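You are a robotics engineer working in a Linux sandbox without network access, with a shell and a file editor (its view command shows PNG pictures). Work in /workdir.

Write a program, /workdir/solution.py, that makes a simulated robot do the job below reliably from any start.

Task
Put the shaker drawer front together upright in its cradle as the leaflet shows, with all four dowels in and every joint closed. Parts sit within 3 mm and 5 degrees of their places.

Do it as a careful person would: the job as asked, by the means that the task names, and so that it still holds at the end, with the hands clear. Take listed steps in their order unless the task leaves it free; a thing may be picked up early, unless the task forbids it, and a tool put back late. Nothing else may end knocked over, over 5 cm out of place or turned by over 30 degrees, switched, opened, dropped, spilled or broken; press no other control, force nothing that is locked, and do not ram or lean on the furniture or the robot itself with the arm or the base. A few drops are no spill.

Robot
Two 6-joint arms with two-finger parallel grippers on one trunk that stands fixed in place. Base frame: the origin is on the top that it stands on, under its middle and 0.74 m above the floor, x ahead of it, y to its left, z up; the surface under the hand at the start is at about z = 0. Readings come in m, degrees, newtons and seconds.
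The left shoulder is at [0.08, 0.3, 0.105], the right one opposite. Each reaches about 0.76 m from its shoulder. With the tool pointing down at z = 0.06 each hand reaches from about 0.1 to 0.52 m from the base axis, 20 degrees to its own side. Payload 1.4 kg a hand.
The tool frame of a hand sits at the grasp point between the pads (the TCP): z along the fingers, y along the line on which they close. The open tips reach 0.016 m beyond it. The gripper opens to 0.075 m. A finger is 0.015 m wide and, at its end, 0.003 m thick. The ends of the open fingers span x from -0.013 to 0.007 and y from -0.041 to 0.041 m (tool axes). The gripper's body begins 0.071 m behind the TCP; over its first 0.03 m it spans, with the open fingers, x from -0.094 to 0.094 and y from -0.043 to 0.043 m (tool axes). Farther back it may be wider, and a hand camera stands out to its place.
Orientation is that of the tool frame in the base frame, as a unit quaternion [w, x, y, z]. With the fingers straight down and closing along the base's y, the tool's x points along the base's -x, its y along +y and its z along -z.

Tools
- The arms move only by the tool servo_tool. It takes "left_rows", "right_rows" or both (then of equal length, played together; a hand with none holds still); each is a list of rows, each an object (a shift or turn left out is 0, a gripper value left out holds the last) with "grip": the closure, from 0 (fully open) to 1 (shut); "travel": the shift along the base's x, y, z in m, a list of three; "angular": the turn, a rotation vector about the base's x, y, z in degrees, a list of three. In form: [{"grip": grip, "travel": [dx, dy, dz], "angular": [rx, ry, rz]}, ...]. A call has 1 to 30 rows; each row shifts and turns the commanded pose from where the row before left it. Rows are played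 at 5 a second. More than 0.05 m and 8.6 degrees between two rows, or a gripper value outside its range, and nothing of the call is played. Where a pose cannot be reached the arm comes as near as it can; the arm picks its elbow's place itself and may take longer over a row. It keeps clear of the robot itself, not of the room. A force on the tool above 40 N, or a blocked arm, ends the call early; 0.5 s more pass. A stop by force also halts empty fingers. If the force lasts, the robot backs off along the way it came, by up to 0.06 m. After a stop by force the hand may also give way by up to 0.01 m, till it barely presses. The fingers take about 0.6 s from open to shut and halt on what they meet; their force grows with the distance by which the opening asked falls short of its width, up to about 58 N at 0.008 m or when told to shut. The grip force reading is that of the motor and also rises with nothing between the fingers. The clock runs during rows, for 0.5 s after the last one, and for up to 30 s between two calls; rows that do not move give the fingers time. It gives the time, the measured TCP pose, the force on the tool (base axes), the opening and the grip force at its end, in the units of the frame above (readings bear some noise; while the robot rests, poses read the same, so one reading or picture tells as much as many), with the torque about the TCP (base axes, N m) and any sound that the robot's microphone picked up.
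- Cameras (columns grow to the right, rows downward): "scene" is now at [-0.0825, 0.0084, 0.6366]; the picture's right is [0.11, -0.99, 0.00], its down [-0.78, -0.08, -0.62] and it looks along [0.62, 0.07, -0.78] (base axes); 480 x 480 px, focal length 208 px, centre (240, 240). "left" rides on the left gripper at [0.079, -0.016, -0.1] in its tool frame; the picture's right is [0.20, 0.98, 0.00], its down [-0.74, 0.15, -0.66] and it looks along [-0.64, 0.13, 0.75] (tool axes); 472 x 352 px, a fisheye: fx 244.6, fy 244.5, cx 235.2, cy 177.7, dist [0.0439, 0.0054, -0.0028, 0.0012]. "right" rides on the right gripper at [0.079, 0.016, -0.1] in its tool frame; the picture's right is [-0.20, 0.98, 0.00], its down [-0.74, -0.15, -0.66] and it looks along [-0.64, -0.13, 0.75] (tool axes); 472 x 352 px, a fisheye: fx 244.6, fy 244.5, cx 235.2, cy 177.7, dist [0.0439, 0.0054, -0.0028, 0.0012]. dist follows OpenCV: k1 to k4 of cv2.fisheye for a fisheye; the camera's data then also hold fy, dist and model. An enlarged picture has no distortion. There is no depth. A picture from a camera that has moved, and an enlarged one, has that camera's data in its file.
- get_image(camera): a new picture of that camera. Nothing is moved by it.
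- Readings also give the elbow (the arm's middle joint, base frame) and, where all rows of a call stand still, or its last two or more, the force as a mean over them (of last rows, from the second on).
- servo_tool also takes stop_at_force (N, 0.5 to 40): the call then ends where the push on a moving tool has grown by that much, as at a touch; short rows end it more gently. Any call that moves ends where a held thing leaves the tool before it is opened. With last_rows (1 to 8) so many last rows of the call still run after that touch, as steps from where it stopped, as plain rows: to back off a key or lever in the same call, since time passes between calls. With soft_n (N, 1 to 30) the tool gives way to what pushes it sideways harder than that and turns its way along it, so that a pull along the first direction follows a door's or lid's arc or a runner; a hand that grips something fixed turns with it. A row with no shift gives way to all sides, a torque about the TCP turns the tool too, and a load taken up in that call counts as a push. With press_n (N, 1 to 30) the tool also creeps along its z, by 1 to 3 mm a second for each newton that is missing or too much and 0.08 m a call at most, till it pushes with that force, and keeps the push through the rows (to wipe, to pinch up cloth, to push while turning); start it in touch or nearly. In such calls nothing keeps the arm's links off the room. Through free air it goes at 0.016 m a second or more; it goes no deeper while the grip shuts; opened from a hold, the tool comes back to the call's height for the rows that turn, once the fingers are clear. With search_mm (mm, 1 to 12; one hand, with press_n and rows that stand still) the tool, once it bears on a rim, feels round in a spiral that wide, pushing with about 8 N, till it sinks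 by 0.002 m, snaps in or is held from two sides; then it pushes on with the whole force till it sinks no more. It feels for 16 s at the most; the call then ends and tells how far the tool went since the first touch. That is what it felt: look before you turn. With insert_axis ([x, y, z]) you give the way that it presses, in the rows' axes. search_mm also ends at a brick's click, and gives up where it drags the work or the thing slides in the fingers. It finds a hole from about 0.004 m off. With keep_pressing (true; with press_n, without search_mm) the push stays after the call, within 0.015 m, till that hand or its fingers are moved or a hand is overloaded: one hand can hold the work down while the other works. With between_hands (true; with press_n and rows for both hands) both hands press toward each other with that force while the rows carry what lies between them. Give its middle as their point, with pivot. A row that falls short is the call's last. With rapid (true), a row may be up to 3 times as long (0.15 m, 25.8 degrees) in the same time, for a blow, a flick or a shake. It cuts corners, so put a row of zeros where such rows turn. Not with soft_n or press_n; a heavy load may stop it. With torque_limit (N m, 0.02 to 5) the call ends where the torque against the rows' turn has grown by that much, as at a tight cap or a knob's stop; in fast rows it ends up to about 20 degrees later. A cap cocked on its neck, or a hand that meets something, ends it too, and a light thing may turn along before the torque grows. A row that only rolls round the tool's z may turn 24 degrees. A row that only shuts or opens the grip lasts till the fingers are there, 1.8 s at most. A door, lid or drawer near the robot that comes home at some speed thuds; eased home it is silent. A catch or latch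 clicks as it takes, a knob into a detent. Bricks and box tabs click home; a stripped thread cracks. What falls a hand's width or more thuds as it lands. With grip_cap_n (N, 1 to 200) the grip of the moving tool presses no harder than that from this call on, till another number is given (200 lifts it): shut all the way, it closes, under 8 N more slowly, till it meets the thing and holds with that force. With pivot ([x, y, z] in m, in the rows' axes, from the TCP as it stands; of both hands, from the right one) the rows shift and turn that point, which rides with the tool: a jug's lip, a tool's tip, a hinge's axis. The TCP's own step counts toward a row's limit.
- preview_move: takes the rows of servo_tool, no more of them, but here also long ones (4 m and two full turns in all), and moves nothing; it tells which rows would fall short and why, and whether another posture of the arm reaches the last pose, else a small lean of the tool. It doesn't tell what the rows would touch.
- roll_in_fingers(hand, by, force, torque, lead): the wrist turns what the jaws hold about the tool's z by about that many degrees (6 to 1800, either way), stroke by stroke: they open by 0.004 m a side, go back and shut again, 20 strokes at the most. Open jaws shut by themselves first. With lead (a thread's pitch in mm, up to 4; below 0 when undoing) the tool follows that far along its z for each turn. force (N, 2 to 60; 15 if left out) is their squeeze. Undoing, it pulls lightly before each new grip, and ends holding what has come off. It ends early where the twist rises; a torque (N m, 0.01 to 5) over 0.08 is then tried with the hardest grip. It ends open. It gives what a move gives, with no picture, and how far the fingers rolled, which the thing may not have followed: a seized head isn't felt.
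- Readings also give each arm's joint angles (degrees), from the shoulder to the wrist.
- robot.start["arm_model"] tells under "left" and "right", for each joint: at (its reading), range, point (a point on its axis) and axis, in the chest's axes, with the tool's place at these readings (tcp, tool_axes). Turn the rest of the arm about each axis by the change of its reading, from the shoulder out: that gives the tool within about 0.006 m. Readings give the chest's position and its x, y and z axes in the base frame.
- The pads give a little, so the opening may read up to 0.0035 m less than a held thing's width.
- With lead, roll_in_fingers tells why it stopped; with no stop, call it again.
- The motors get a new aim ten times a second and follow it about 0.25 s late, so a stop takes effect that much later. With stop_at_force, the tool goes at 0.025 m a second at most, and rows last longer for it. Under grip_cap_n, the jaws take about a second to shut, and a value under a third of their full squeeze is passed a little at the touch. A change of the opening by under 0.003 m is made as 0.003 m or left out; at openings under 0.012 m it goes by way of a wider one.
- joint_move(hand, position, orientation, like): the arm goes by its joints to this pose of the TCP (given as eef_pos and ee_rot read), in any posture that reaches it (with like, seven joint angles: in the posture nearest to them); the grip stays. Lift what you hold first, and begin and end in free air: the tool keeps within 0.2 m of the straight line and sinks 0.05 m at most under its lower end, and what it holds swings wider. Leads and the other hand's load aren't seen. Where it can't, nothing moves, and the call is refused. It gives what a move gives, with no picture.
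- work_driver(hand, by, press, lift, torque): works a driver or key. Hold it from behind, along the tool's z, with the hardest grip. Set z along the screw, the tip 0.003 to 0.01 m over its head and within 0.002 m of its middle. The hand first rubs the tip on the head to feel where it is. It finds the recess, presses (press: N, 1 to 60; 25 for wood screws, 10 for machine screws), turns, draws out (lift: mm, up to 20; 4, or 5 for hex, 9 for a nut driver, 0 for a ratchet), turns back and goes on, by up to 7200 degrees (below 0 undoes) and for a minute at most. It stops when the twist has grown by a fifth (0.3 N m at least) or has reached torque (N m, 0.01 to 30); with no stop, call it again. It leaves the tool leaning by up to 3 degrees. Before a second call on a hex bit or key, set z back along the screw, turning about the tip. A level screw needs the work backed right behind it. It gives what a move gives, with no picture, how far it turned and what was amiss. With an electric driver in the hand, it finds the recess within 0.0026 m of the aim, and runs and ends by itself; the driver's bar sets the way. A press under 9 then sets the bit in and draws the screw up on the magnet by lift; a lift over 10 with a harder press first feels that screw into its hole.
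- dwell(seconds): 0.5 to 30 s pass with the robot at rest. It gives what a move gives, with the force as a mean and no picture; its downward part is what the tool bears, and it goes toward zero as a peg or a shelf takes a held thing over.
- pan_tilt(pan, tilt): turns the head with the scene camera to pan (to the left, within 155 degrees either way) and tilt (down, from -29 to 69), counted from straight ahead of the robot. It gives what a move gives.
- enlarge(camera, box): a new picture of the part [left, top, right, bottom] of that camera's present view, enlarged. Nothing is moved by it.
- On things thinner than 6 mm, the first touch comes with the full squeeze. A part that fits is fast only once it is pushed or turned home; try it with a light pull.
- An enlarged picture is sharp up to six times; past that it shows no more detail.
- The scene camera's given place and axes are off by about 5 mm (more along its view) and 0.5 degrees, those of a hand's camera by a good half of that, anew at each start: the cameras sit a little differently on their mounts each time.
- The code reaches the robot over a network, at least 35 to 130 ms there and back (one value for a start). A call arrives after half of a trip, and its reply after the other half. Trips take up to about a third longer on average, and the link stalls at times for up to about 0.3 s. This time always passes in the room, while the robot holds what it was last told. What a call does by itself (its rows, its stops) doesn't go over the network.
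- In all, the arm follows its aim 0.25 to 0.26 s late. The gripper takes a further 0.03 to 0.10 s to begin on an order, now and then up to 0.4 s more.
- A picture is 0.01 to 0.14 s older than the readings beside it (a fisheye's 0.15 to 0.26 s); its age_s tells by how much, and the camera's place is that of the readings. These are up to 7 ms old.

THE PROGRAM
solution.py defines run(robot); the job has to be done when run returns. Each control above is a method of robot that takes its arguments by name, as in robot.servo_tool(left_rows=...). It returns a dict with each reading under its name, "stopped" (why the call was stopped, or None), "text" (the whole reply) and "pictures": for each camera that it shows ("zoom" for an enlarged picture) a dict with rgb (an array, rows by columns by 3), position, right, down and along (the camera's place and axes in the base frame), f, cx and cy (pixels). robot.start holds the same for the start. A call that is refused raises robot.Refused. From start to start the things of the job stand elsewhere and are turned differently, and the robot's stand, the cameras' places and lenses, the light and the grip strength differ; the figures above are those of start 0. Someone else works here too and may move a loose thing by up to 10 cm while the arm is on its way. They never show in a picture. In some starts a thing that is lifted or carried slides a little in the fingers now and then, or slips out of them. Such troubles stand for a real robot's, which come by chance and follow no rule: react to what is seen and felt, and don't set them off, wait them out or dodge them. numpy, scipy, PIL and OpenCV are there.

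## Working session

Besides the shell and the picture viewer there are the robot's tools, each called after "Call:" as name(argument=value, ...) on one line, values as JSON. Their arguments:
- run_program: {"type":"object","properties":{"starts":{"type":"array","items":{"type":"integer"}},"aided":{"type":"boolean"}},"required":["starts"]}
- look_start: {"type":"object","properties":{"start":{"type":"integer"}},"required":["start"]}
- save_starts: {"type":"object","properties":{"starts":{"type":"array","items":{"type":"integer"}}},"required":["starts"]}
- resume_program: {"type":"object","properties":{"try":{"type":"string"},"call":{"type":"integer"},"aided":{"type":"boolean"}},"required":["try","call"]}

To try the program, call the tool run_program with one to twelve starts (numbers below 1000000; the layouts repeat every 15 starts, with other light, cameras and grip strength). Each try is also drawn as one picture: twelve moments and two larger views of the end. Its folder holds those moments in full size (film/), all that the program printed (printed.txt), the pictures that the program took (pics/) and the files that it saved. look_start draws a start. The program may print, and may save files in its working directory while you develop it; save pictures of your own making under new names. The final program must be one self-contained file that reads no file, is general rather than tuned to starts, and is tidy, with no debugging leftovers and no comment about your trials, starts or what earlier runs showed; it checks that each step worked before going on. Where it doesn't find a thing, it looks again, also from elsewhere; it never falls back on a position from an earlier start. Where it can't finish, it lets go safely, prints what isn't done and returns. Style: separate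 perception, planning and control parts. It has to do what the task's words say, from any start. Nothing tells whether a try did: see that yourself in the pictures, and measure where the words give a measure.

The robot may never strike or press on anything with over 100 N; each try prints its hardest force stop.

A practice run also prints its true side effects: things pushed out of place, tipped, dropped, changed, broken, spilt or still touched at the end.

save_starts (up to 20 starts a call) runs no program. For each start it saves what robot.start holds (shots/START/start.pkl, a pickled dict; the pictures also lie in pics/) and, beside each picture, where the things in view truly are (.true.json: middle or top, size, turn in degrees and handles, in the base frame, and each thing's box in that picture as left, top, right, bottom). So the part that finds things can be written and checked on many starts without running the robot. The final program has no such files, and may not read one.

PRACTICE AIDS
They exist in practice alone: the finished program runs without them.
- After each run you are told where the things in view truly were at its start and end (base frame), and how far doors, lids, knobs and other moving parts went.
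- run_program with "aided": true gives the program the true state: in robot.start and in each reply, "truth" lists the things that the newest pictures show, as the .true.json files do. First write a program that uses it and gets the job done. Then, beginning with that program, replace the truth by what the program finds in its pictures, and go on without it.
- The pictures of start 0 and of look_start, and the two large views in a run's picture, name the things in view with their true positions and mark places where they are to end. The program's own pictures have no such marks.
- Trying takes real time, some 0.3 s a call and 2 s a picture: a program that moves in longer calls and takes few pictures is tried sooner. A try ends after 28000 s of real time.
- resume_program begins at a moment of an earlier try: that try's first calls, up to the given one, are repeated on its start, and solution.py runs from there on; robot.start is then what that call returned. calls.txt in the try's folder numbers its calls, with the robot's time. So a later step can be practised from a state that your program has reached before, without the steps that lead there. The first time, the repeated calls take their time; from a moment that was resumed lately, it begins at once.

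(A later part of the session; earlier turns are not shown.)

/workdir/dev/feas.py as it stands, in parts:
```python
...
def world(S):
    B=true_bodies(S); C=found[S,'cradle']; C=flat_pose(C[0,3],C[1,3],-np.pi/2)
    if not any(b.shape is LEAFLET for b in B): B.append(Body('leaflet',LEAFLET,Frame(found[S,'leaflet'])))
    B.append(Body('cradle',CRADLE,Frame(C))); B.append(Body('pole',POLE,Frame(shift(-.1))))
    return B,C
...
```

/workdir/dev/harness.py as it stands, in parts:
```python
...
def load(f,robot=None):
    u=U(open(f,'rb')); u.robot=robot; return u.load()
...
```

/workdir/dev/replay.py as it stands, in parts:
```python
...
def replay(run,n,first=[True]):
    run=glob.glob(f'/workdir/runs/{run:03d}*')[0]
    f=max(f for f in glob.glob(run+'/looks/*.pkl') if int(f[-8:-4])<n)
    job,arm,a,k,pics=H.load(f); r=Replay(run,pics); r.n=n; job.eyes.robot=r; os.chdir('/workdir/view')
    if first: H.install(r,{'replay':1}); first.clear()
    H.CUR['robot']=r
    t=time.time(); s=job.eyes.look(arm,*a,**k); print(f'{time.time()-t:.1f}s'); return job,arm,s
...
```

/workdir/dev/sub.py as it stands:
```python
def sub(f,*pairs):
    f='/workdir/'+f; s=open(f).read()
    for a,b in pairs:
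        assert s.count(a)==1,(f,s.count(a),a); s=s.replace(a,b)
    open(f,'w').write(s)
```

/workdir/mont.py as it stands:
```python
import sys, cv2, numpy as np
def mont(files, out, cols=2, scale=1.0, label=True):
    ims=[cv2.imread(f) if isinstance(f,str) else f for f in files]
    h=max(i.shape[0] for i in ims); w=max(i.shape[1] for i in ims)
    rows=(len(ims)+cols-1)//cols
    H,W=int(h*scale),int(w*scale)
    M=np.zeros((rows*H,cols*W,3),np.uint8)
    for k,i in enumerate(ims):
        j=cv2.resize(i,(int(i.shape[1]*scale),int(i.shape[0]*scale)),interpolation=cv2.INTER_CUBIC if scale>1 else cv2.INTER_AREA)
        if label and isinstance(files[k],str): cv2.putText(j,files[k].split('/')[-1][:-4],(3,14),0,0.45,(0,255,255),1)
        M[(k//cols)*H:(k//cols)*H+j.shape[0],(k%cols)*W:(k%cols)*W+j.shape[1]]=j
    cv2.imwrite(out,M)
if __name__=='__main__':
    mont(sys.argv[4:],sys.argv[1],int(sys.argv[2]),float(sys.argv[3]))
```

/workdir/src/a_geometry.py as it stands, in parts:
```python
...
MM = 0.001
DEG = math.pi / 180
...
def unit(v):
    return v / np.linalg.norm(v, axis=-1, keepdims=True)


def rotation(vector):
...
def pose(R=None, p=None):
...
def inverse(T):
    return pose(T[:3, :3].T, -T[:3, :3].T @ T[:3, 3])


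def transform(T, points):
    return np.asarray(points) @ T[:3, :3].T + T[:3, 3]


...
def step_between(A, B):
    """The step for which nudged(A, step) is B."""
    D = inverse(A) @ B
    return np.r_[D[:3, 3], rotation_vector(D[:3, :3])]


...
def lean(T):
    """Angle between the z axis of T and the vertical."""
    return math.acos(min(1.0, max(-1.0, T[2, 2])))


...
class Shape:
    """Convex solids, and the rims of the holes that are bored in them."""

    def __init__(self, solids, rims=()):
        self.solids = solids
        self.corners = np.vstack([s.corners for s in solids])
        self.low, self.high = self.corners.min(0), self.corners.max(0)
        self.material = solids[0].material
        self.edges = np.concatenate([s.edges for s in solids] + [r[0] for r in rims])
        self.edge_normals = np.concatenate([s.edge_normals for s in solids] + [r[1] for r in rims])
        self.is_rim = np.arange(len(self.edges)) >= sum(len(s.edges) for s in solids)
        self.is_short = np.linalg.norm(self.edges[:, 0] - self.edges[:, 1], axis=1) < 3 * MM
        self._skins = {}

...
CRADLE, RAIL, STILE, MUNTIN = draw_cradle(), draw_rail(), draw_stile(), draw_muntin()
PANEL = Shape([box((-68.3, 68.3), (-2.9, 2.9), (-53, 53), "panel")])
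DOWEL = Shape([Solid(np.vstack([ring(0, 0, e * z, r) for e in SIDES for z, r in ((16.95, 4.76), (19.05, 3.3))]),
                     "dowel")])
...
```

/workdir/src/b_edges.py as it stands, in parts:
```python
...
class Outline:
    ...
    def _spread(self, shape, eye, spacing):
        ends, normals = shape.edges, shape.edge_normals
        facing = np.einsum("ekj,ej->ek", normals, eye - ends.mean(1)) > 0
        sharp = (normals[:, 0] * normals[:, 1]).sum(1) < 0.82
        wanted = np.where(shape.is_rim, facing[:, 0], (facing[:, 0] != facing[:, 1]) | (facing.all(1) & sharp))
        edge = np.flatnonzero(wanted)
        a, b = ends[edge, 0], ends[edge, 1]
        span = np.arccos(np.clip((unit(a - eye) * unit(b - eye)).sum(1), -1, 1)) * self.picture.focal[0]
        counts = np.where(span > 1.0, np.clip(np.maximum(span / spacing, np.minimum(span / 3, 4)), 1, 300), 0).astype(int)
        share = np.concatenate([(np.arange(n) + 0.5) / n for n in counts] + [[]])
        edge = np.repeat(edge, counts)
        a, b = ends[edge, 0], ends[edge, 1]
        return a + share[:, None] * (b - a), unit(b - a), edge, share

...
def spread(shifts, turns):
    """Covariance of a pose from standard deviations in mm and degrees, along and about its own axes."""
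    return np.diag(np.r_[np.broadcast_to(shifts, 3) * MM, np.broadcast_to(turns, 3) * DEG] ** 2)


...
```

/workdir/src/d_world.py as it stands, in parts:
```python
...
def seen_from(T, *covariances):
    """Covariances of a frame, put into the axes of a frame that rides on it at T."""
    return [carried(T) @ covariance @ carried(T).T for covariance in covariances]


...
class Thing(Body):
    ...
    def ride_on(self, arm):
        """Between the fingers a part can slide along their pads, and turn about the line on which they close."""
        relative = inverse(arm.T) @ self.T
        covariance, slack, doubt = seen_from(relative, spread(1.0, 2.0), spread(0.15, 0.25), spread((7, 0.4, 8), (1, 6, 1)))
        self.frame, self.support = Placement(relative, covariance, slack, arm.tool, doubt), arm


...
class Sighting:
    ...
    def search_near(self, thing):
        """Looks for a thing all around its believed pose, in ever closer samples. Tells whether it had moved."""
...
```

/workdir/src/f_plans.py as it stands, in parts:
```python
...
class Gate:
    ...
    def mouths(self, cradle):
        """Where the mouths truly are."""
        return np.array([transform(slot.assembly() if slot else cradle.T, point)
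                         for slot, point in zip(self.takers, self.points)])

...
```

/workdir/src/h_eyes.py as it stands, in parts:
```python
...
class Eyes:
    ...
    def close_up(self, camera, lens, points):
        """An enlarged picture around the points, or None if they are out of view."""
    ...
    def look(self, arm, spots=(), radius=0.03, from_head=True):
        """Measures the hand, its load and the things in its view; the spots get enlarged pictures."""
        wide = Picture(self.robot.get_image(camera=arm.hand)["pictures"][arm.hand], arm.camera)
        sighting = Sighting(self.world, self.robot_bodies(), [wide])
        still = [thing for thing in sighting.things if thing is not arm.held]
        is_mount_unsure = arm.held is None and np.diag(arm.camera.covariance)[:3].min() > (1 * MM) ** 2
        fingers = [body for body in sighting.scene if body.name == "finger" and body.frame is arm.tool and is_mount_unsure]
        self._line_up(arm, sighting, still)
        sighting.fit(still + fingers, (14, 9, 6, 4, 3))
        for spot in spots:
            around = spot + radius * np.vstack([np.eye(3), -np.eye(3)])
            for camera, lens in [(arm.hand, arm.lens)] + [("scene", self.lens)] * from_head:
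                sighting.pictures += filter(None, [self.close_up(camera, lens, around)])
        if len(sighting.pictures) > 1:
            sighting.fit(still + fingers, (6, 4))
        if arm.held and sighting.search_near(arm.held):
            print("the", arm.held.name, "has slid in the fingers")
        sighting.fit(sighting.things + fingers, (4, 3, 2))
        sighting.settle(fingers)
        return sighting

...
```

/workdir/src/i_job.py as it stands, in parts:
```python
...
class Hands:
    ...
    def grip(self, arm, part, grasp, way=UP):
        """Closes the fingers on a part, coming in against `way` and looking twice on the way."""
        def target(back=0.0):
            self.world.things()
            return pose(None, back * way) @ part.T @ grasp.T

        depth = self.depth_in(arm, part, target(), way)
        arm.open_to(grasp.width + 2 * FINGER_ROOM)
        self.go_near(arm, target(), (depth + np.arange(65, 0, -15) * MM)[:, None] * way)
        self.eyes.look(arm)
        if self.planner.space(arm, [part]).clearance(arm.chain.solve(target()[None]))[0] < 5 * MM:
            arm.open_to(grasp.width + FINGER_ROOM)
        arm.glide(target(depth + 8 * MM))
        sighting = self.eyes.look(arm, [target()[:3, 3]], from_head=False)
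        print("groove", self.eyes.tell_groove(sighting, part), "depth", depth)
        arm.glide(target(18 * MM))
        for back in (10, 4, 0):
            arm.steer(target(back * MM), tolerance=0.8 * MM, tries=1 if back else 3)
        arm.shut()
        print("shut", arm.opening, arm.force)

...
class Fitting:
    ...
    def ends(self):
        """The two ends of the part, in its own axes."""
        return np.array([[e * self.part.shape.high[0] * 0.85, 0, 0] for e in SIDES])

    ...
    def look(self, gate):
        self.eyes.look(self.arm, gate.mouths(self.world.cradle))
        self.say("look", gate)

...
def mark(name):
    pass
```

View /workdir/runs/019_start4/film.png

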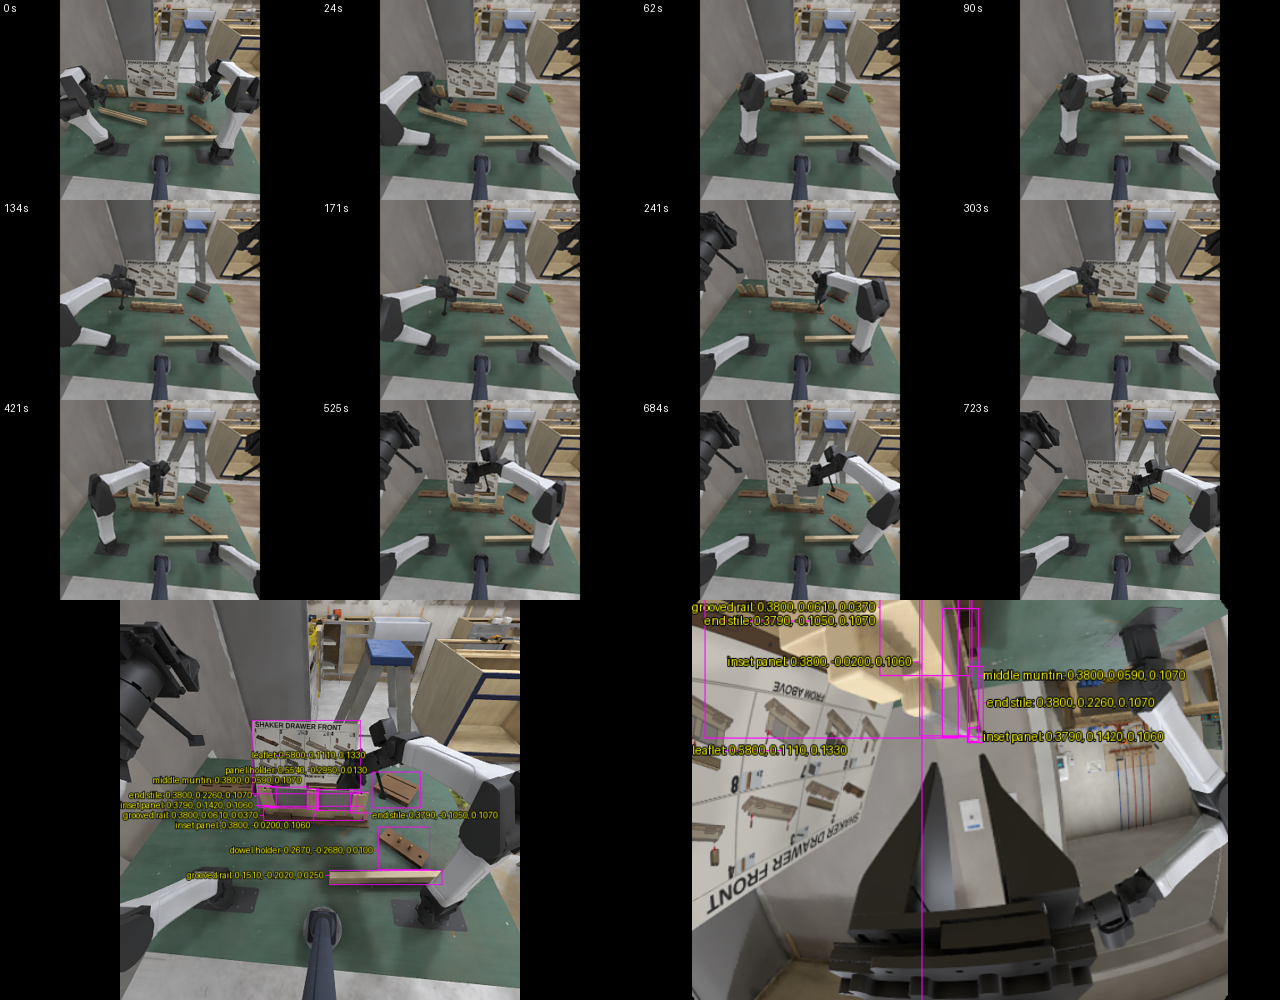

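```bash
cd /workdir; python mont.py view/m.png 1 0.95 runs/019_start4/fits/0360.jpg runs/019_start4/fits/0421.jpg runs/019_start4/fits/0426.jpg; cat dev/viz.py
```

```text
import cv2, numpy as np
def draw(pic,outs,scale=2,tag=''):
    im=cv2.resize(pic.rgb[:,:,::-1],None,fx=scale,fy=scale,interpolation=cv2.INTER_CUBIC)
    for o in outs:
        if o.picture is not pic or not len(o.points): continue
        px,_=o.in_picture()
        if hasattr(o,'weight'): m=np.abs(o.misses()); w=o.weight
        else: m=np.zeros(len(px)); w=m
        for p,a,b in zip(px,m,w):
            c=(255,0,255) if b==0 else ((0,255,0) if a<0.7 else (0,0,255))
            cv2.circle(im,tuple((( p*scale-.5)*16).astype(int)),22,c,-1,cv2.LINE_AA,4)
    cv2.putText(im,tag,(3,16),0,0.55,(0,255,255),1)
    return im
```

View /workdir/view/m.png

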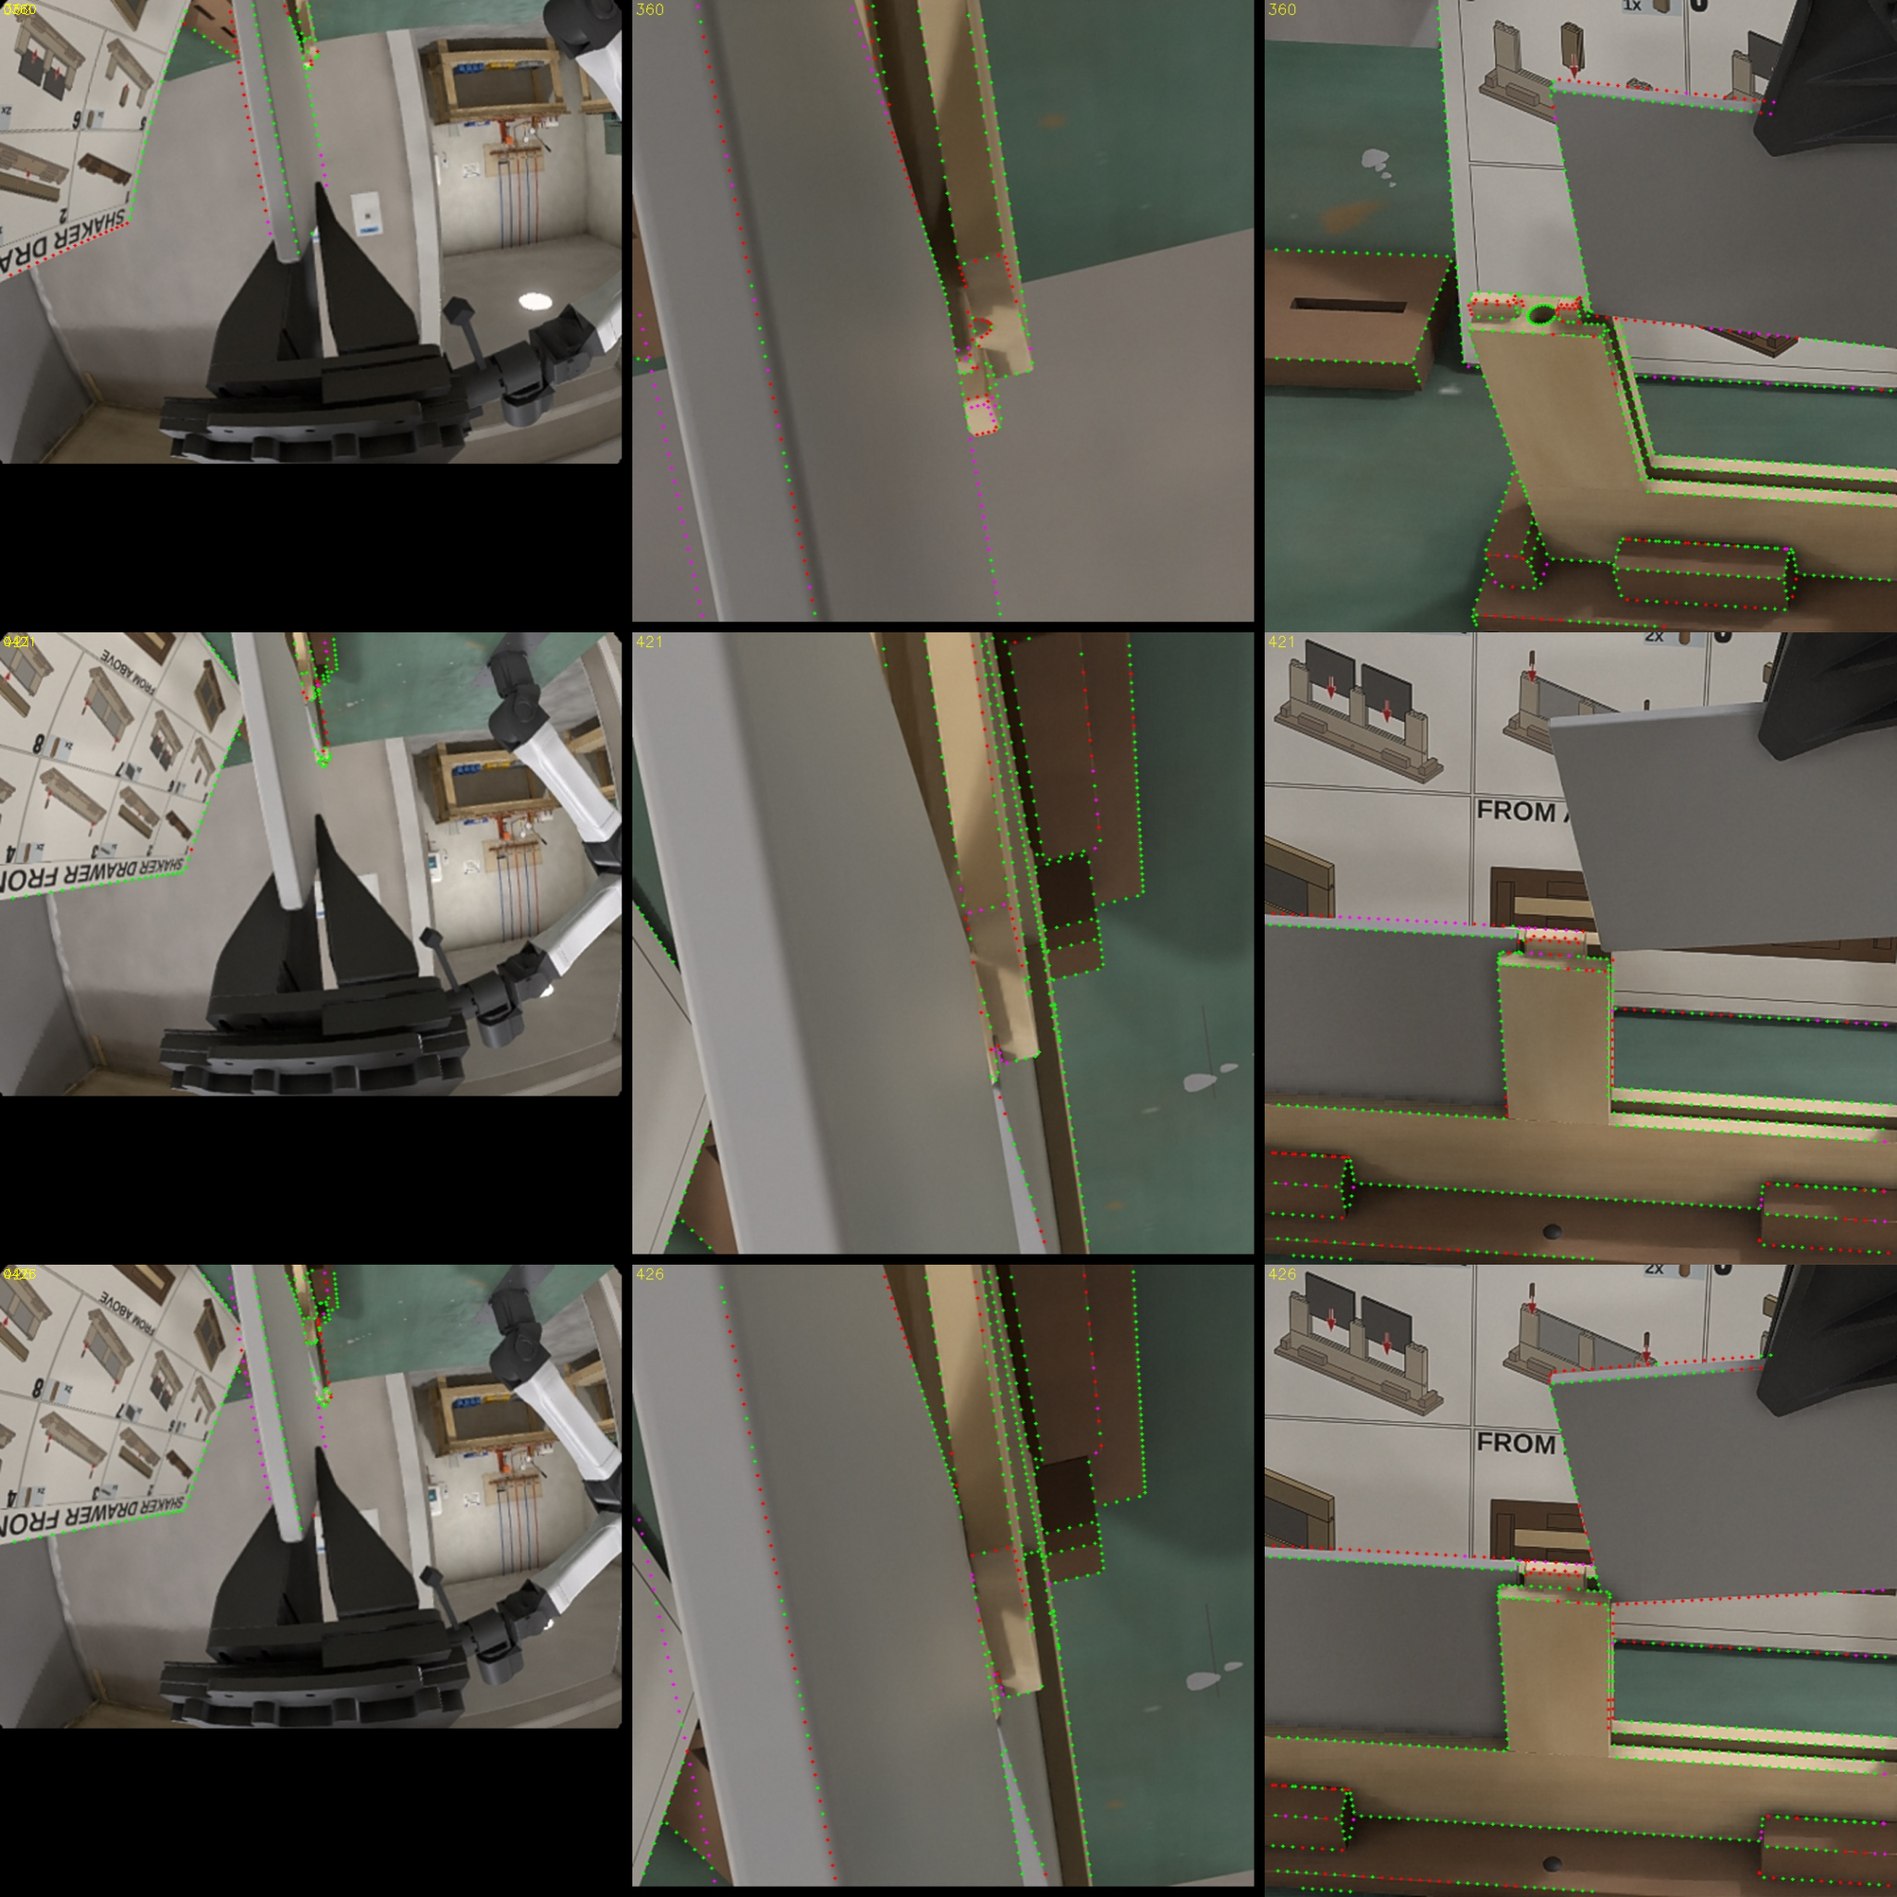

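```bash
cd /workdir/dev; cat > inhand.py <<'EOF'
import harness as H, sys, glob
from i_job import *
np.set_printoptions(precision=2,suppress=True,linewidth=200)
run=glob.glob(f'/workdir/runs/{sys.argv[1]}*')[0]
for f in sorted(glob.glob(run+'/looks/*.pkl')):
    job,arm,a,k,pics=H.load(f)
    if arm.held and (len(sys.argv)<3 or sys.argv[2] in arm.held.name):
        g=inverse(arm.held.frame.relative); y=g[:3,1]; ax=np.abs(y).argmax(); n=arm.held.frame.relative[:3,ax]*np.sign(y[ax])
        print(f[-8:-4],arm.hand[0],arm.held.name,'tcp',g[:3,3]*1000,'normal off°',np.degrees(n[[0,2]]),'θ %.1f'%(lean(g)/DEG),'sd',np.sqrt(np.diag(arm.held.frame.covariance))/np.repeat([MM,DEG],3),'cam',arm.camera.relative[:3,3]*1000,np.sqrt(np.diag(arm.camera.covariance))[:3]/MM)
EOF
python inhand.py 019 | cut -c1-190; python inhand.py 018_start4 | cut -c1-75 | awk 'NR%3==0'
```

```text
0318 r panel tcp [14.3  -0.11 41.31] normal off° [ 0.27 -0.19] θ 124.8 sd [1.75 1.82 1.12 2.   2.   2.  ] cam [  73.68   15.7  -102.98] [0.23 0.2  0.27]
0320 r panel tcp [14.01 -0.24 41.32] normal off° [-0.18  0.06] θ 124.7 sd [0.94 0.18 0.94 0.24 0.94 0.18] cam [  73.66   15.68 -102.96] [0.22 0.19 0.27]
0322 r panel tcp [14.02 -0.27 41.37] normal off° [-0.01 -0.01] θ 124.5 sd [0.96 0.27 0.95 0.3  0.95 0.24] cam [  73.64   15.71 -102.95] [0.21 0.19 0.26]
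0332 r panel tcp [13.89 -0.9  42.99] normal off° [-0.63 -0.17] θ 121.2 sd [1.02 0.23 0.85 0.24 0.59 0.22] cam [  73.63   15.72 -102.96] [0.2  0.18 0.26]
0339 r panel tcp [15.99 -0.79 45.79] normal off° [ 0.31 -0.3 ] θ 119.7 sd [0.95 0.23 0.77 0.22 0.37 0.21] cam [  73.62   15.7  -102.95] [0.19 0.18 0.26]
0346 r panel tcp [15.96 -0.77 45.7 ] normal off° [ 0.38 -0.29] θ 120.0 sd [0.68 0.18 0.56 0.18 0.19 0.16] cam [  73.61   15.68 -102.99] [0.18 0.17 0.26]
0350 r panel tcp [16.   -0.8  45.79] normal off° [ 0.36 -0.26] θ 119.9 sd [0.54 0.18 0.46 0.17 0.17 0.16] cam [  73.59   15.68 -102.98] [0.17 0.16 0.25]
0357 r panel tcp [15.94 -0.75 45.82] normal off° [ 0.37 -0.38] θ 120.2 sd [0.44 0.18 0.39 0.16 0.18 0.16] cam [  73.59   15.67 -102.99] [0.16 0.16 0.25]
0365 r panel tcp [15.63 -0.86 45.78] normal off° [ 0.2  -0.24] θ 120.2 sd [0.4  0.12 0.28 0.15 0.18 0.11] cam [  73.58   15.64 -102.96] [0.16 0.15 0.23]
0370 r panel tcp [15.64 -0.9  45.82] normal off° [ 0.15 -0.27] θ 120.2 sd [0.36 0.12 0.26 0.14 0.19 0.11] cam [  73.52   15.59 -102.96] [0.15 0.14 0.22]
0374 r panel tcp [14.93 -0.88 45.76] normal off° [ 0.01 -0.21] θ 120.2 sd [0.69 0.13 0.41 0.14 0.24 0.11] cam [  73.53   15.6  -102.96] [0.14 0.14 0.22]
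0377 r panel tcp [15.09 -0.88 45.8 ] normal off° [ 0.11 -0.15] θ 120.2 sd [0.55 0.16 0.35 0.15 0.24 0.13] cam [  73.53   15.6  -102.96] [0.14 0.13 0.21]
0381 r panel tcp [14.39 -0.76 45.48] normal off° [ 0.16 -0.13] θ 120.3 sd [0.31 0.12 0.21 0.13 0.25 0.12] cam [  73.43   15.59 -102.81] [0.13 0.13 0.2 ]
0385 r panel tcp [14.14 -0.78 45.39] normal off° [ 0.08 -0.06] θ 120.4 sd [0.3  0.14 0.21 0.21 0.28 0.12] cam [  73.4    15.57 -102.71] [0.13 0.12 0.18]
0407 r panel tcp [13.56 -0.34 42.57] normal off° [-0.35  0.09] θ 119.9 sd [1.79 1.85 1.11 2.   2.   2.  ] cam [  73.34   15.56 -102.67] [0.12 0.12 0.17]
0409 r panel tcp [14.89 -1.29 43.87] normal off° [-0.63 -0.22] θ 121.1 sd [1.78 0.3  1.27 0.4  1.38 0.35] cam [  73.33   15.57 -102.67] [0.12 0.12 0.17]
0411 r panel tcp [15.34 -1.27 43.86] normal off° [-0.48 -0.17] θ 121.1 sd [1.51 0.26 0.94 0.3  1.2  0.25] cam [  73.33   15.57 -102.66] [0.12 0.12 0.17]
0418 r panel tcp [15.34 -1.27 43.86] normal off° [-0.48 -0.17] θ 121.1 sd [1.51 0.26 0.94 0.3  1.2  0.25] cam [  73.34   15.58 -102.66] [0.12 0.12 0.17]
0423 r panel tcp [15.34 -1.27 43.86] normal off° [-0.48 -0.17] θ 121.1 sd [1.51 0.26 0.94 0.3  1.2  0.25] cam [  73.33   15.59 -102.65] [0.11 0.12 0.17]
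0434 r panel tcp [13.19 -0.57 41.82] normal off° [-0.05 -0.07] θ 119.5 sd [0.53 0.12 0.33 0.13 0.24 0.09] cam [  73.32   15.57 -102.64] [0.11 0.12 0.16]
0441 r panel tcp [13.27 -0.55 41.8 ] normal off° [ 0.06 -0.08] θ 119.6 sd [0.47 0.14 0.29 0.14 0.18 0.13] cam [  73.33   15.56 -102.65] [0.11 0.11 0.16]
0444 r panel tcp [13.22 -0.49 41.8 ] normal off° [ 0.13 -0.1 ] θ 119.6 sd [0.41 0.14 0.27 0.14 0.18 0.13] cam [  73.33   15.57 -102.64] [0.11 0.11 0.16]
0447 r panel tcp [13.33 -0.49 41.66] normal off° [ 0.2 -0.1] θ 119.6 sd [0.38 0.14 0.26 0.14 0.19 0.13] cam [  73.34   15.57 -102.65] [0.1  0.11 0.16]
0450 r panel tcp [13.34 -0.41 41.54] normal off° [ 0.29 -0.1 ] θ 119.7 sd [0.37 0.15 0.24 0.14 0.21 0.14] cam [  73.33   15.58 -102.65] [0.1  0.11 0.16]
0454 r panel tcp [13.62 -0.46 41.84] normal off° [ 0.27 -0.22] θ 119.8 sd [0.28 0.11 0.18 0.13 0.24 0.12] cam [  73.31   15.59 -102.69] [0.1  0.11 0.15]
0458 r panel tcp [13.32 -0.43 41.91] normal off° [ 0.29 -0.19] θ 120.0 sd [0.29 0.11 0.17 0.12 0.26 0.13] cam [  73.27   15.57 -102.63] [0.1  0.11 0.14]
0027 l rail tcp [ 0.18 -0.17  5.79] normal off° [ 0.06 -0.32] θ 164.8 sd [1
0046 l rail tcp [-0.64 -0.2   5.66] normal off° [ 0.19 -0.38] θ 164.5 sd [0
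0080 l dowel tcp [-0.03  0.76 15.37] normal off° [ 21.62 -18.52] θ 139.5 sd
0093 l dowel tcp [ 0.27  0.05 14.15] normal off° [ 15.41 -12.02] θ 140.4 sd
0109 l dowel tcp [ 0.33  0.03 14.17] normal off° [ 15.14 -12.23] θ 140.5 sd
0137 r dowel tcp [-0.24 -0.06 15.35] normal off° [-0.13  0.25] θ 164.7 sd [
0149 r dowel tcp [-0.23 -0.03 15.33] normal off° [-0.52  0.24] θ 164.5 sd [
0177 l stile tcp [ 0.02  0.36 30.32] normal off° [ 0.6 -0.1] θ 150.3 sd [0.
0191 l stile tcp [ 0.3   0.19 30.42] normal off° [0.19 0.26] θ 150.1 sd [0.
0218 l stile tcp [-0.05 -0.54 29.47] normal off° [ 0.67 -0.21] θ 130.2 sd [
0232 l stile tcp [ 0.03 -0.07 33.61] normal off° [ 0.47 -0.78] θ 129.1 sd [
0245 l stile tcp [ 0.02 -0.08 33.68] normal off° [ 0.53 -0.84] θ 129.0 sd [
0270 l muntin tcp [ 0.29 -0.14 30.27] normal off° [ 0.08 -0.12] θ 154.8 sd 
0292 l muntin tcp [ 0.43 -0.24 30.33] normal off° [-0.23  0.04] θ 154.8 sd 
```

```bash
cd /workdir/dev; python - <<'EOF'
from sub import sub
sub('src/a_geometry.py',
('''    """Convex solids, and the rims of the holes that are bored in them."""

    def __init__(self, solids, rims=()):
        self.solids = solids
''','''    """Convex solids, the rims of the holes that are bored in them, and by how much their edges are rounded."""

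    def __init__(self, solids, rims=(), rounding=0.0):
        self.solids, self.rounding = solids, rounding
'''),
('''(-53, 53), "panel")])''','''(-53, 53), "panel")], rounding=0.8 * MM)'''))
sub('src/b_edges.py',
('''        sharp = (normals[:, 0] * normals[:, 1]).sum(1) < 0.82
''','''        sharp = (((normals[:, 0] * normals[:, 1]).sum(1) < 0.82)
                 & (shape.rounding * self.picture.focal[0] < 2 * np.linalg.norm(eye - ends.mean(1), axis=1)))
'''))
sub('src/d_world.py',
('''        """Between the fingers a part can slide along their pads, and turn about the line on which they close."""
        relative = inverse(arm.T) @ self.T
        covariance, slack, doubt = seen_from(relative, spread(1.0, 2.0), spread(0.15, 0.25), spread((7, 0.4, 8), (1, 6, 1)))
''','''        """The fingers centre a part and square it up. It can still slide along their pads and turn between them."""
        relative = inverse(arm.T) @ self.T
        closing = relative[1, :3]
        squared = closing * [1, 1, 0] if self.shape is DOWEL else closing * (np.abs(closing) == np.abs(closing).max())
        relative = pose(rotation(np.cross(relative[:3, :3] @ unit(squared), [0, 1, 0]))) @ relative
        relative[1, 3] = 0.0
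        covariance, slack, doubt = seen_from(relative, spread((1.2, 0.3, 1.2), (0.5, 2, 0.5)),
                                             spread((0.2, 0.04, 0.2), (0.08, 0.3, 0.08)),
                                             spread((7, 0.1, 8), (0.2, 6, 0.2)))
'''))
sub('src/h_eyes.py',
('''            for camera, lens in [(arm.hand, arm.lens)] + [("scene", self.lens)] * from_head:
                sighting.pictures += filter(None, [self.close_up(camera, lens, around)])
''','''            load = transform(arm.held.T, arm.held.shape.corners) if arm.held else around
            views = [(arm.hand, arm.lens, around),
                     ("scene", self.lens, np.vstack([around, load[np.linalg.norm(load - spot, axis=1) < 0.19]]))]
            sighting.pictures += filter(None, [self.close_up(*view) for view in views[:1 + from_head]])
'''),
('''        if arm.held and sighting.search_near(arm.held):
            print("the", arm.held.name, "has slid in the fingers")
''','''        if arm.held:
            before = arm.held.frame.relative
            if sighting.search_near(arm.held):
                print("slid", step_between(before, arm.held.frame.relative) / np.repeat([MM, DEG], 3))
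'''))
sub('src/i_job.py',
('''        self.eyes.look(arm)
        mark("over")''','''        self.eyes.look(arm, [slot.gates[0].mouths(self.world.cradle).mean(0)])
        mark("over")'''))
EOF
cd ..; echo '{"upto":11,"resume":"/workdir/runs/019_start4/state_467.pkl","verbose":1}' > dev/cfg.json
```

```text
(no output)
```

Call:
resume_program(try="019_start4", call=467)

```text
start 4: the program ran to its end; ended at 1053 s after 178 calls; force stops 1, the hardest at 40 N; side effects: front rail1 is still touched; picture: runs/020_start4/film.png
truly, at the start (base frame, m): grooved rail middle [0.274, 0.303, 0.025], turned -102.0 degrees; grooved rail middle [0.151, -0.202, 0.025], turned -85.0 degrees; middle muntin middle [0.502, 0.464, 0.064], turned -88.0 degrees; end stile middle [0.5, 0.549, 0.064], turned -88.0 degrees; inset panel middle [0.519, -0.271, 0.06], turned -124.0 degrees; wooden dowel middle [0.305, -0.221, 0.025], turned -39.0 degrees; wooden dowel middle [0.254, -0.284, 0.025], turned -39.0 degrees; end stile middle [0.505, 0.379, 0.064], turned 92.0 degrees; inset panel middle [0.588, -0.318, 0.06], turned -124.0 degrees; wooden dowel middle [0.279, -0.253, 0.025], turned -39.0 degrees; wooden dowel middle [0.229, -0.315, 0.025], turned -39.0 degrees; dowel holder middle [0.267, -0.268, 0.01], turned -129.0 degrees; panel holder middle [0.554, -0.295, 0.013], turned -124.0 degrees; stile holder middle [0.502, 0.464, 0.01], turned -88.0 degrees; leaflet middle [0.58, 0.111, 0.133], turned -90.0 degrees
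truly, at the end (base frame, m): grooved rail middle [0.38, 0.059, 0.037], turned 90.0 degrees; grooved rail middle [0.379, 0.052, 0.184], turned -89.0 degrees; middle muntin middle [0.38, 0.059, 0.107], turned -90.0 degrees; end stile middle [0.443, 0.283, 0.017], turned -12.0 degrees; inset panel middle [0.321, 0.192, 0.024], turned -90.0 degrees; wooden dowel middle [0.382, -0.112, 0.151], turned 53.0 degrees; end stile middle [0.381, -0.109, 0.108], turned 91.0 degrees; inset panel middle [0.38, -0.021, 0.106], turned -90.0 degrees; leaflet middle [0.58, 0.111, 0.133], turned -90.0 degrees; dowel holder middle [0.267, -0.268, 0.01], turned -129.0 degrees; panel holder middle [0.554, -0.295, 0.013], turned -124.0 degrees; stile holder middle [0.502, 0.464, 0.01], turned -89.0 degrees
 F [ 1.5 -0.6  2.6]
steer [ 1.1  1.8 10.   1.1  0.2 14.2] h [ 6.5 10.5] lean [1.3 0.7 0.3] F [-1.4  1.3  1.4]
steer [ 2.9  3.4  6.9  2.9  2.1 14.2] h [ 3.4 10.5] lean [1.3 1.3 0.2] F [-0.6  1.2 15.4]
  [626] fit tool 2.4mm 0.49° ?stile ?panel ?panel ?dowel ?dowel | lea:0.54/27 cra:0.64/116 pan:0.98/52 dow:0.92/24 rai*:0.84/178 rai:0.62/51 sti:0.75/43
look [ 2.2  3.7  8.2  2.1  3.6 17.6] h [ 4.7 13.8] lean [ 1.6  1.6 -0. ] F [-0.6  1.2 15.4]
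steer [2.5 1.9 3.4 2.5 0.8 7.6] h [-0.1  4. ] lean [0.6 0.7 0.2] F [-1.4  1.4 21.3]
  [635] fit tool 6.9mm 1.48° ?stile ?panel ?panel ?dowel ?dowel | lea:0.52/28 cra:0.60/119 pan:0.98/52 dow:0.92/24 rai*:0.85/178 rai:0.57/53 sti:0.80/43
look [ 4.3  4.4  7.7  4.2  3.5 17.2] h [ 4.2 13.5] lean [1.7 1.6 0.1] F [-1.4  1.4 21.3]
steer [ 4.7  4.1  6.1  4.6  2.6 14.4] h [ 2.6 10.7] lean [1.5 1.4 0.3] F [-1.4  1.1 32.3]
  [644] fit tool 2.3mm 0.51° ?stile ?panel ?panel ?dowel ?dowel | lea:0.53/29 cra:0.71/133 pan:0.98/48 dow:0.92/24 rai*:0.83/178 rai:0.55/54 sti:0.72/42
look [ 5.3  5.   7.2  5.2  3.6 17.9] h [ 3.7 14.2] lean [1.8 1.9 0.2] F [-1.4  1.1 32.3]
  [645] STOP stopped in row 6 (left hand): the force on the tool passed its limit at 40 N (the readings are from after the stop); the commanded pose is now the measured one
dir/src/i_job.py", line 325, in do
    self.place(slot)
    ~~~~~~~~~~^^^^^^
  File "/workdir/src/i_job.py", line 305, in place
    fitting.enter()
    ~~~~~~~~~~~~~^^
  File "/workdir/src/i_job.py", line 183, in enter
    self.hop(gate, gate.play * spiral)
    ~~~~~~~~^^^^^^^^^^^^^^^^^^^^^^^^^^
  File "/workdir/src/i_job.py", line 203, in hop
    arm.glide(way @ arm.T, 0.05)
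    ~~~~~~~~~^^^^^^^^^^^^^^^^^^^
  File "/workdir/src/g_arms.py", line 106, in glide
    self.follow([self.readings_at(between) + lead for between in poses], pace)
    ~~~~~~~~~~~^^^^^^^^^^^^^^^^^^^^^^^^^^^^^^^^^^^^^^^^^^^^^^^^^^^^^^^^^^^^^^^
  File "/workdir/src/g_arms.py", line 96, in follow
    self.play(nominal.forward(np.stack([np.interp(stations, lengths, joint) for joint in q.T], 1)))
    ~~~~~~~~~^^^^^^^^^^^^^^^^^^^^^^^^^^^^^^^^^^^^^^^^^^^^^^^^^^^^^^^^^^^^^^^^^^^^^^^^^^^^^^^^^^^^^^
  File "/workdir/src/g_arms.py", line 79, in play
    raise Stopped(f"the {self.hand} arm was stopped: {reply['stopped']}")
g_arms.Stopped: the left arm was stopped: stopped in row 6 (left hand): the force on the tool passed its limit at 40 N (the readings are from after the stop); the commanded pose is now the measured one

@645 end
732 s real
```

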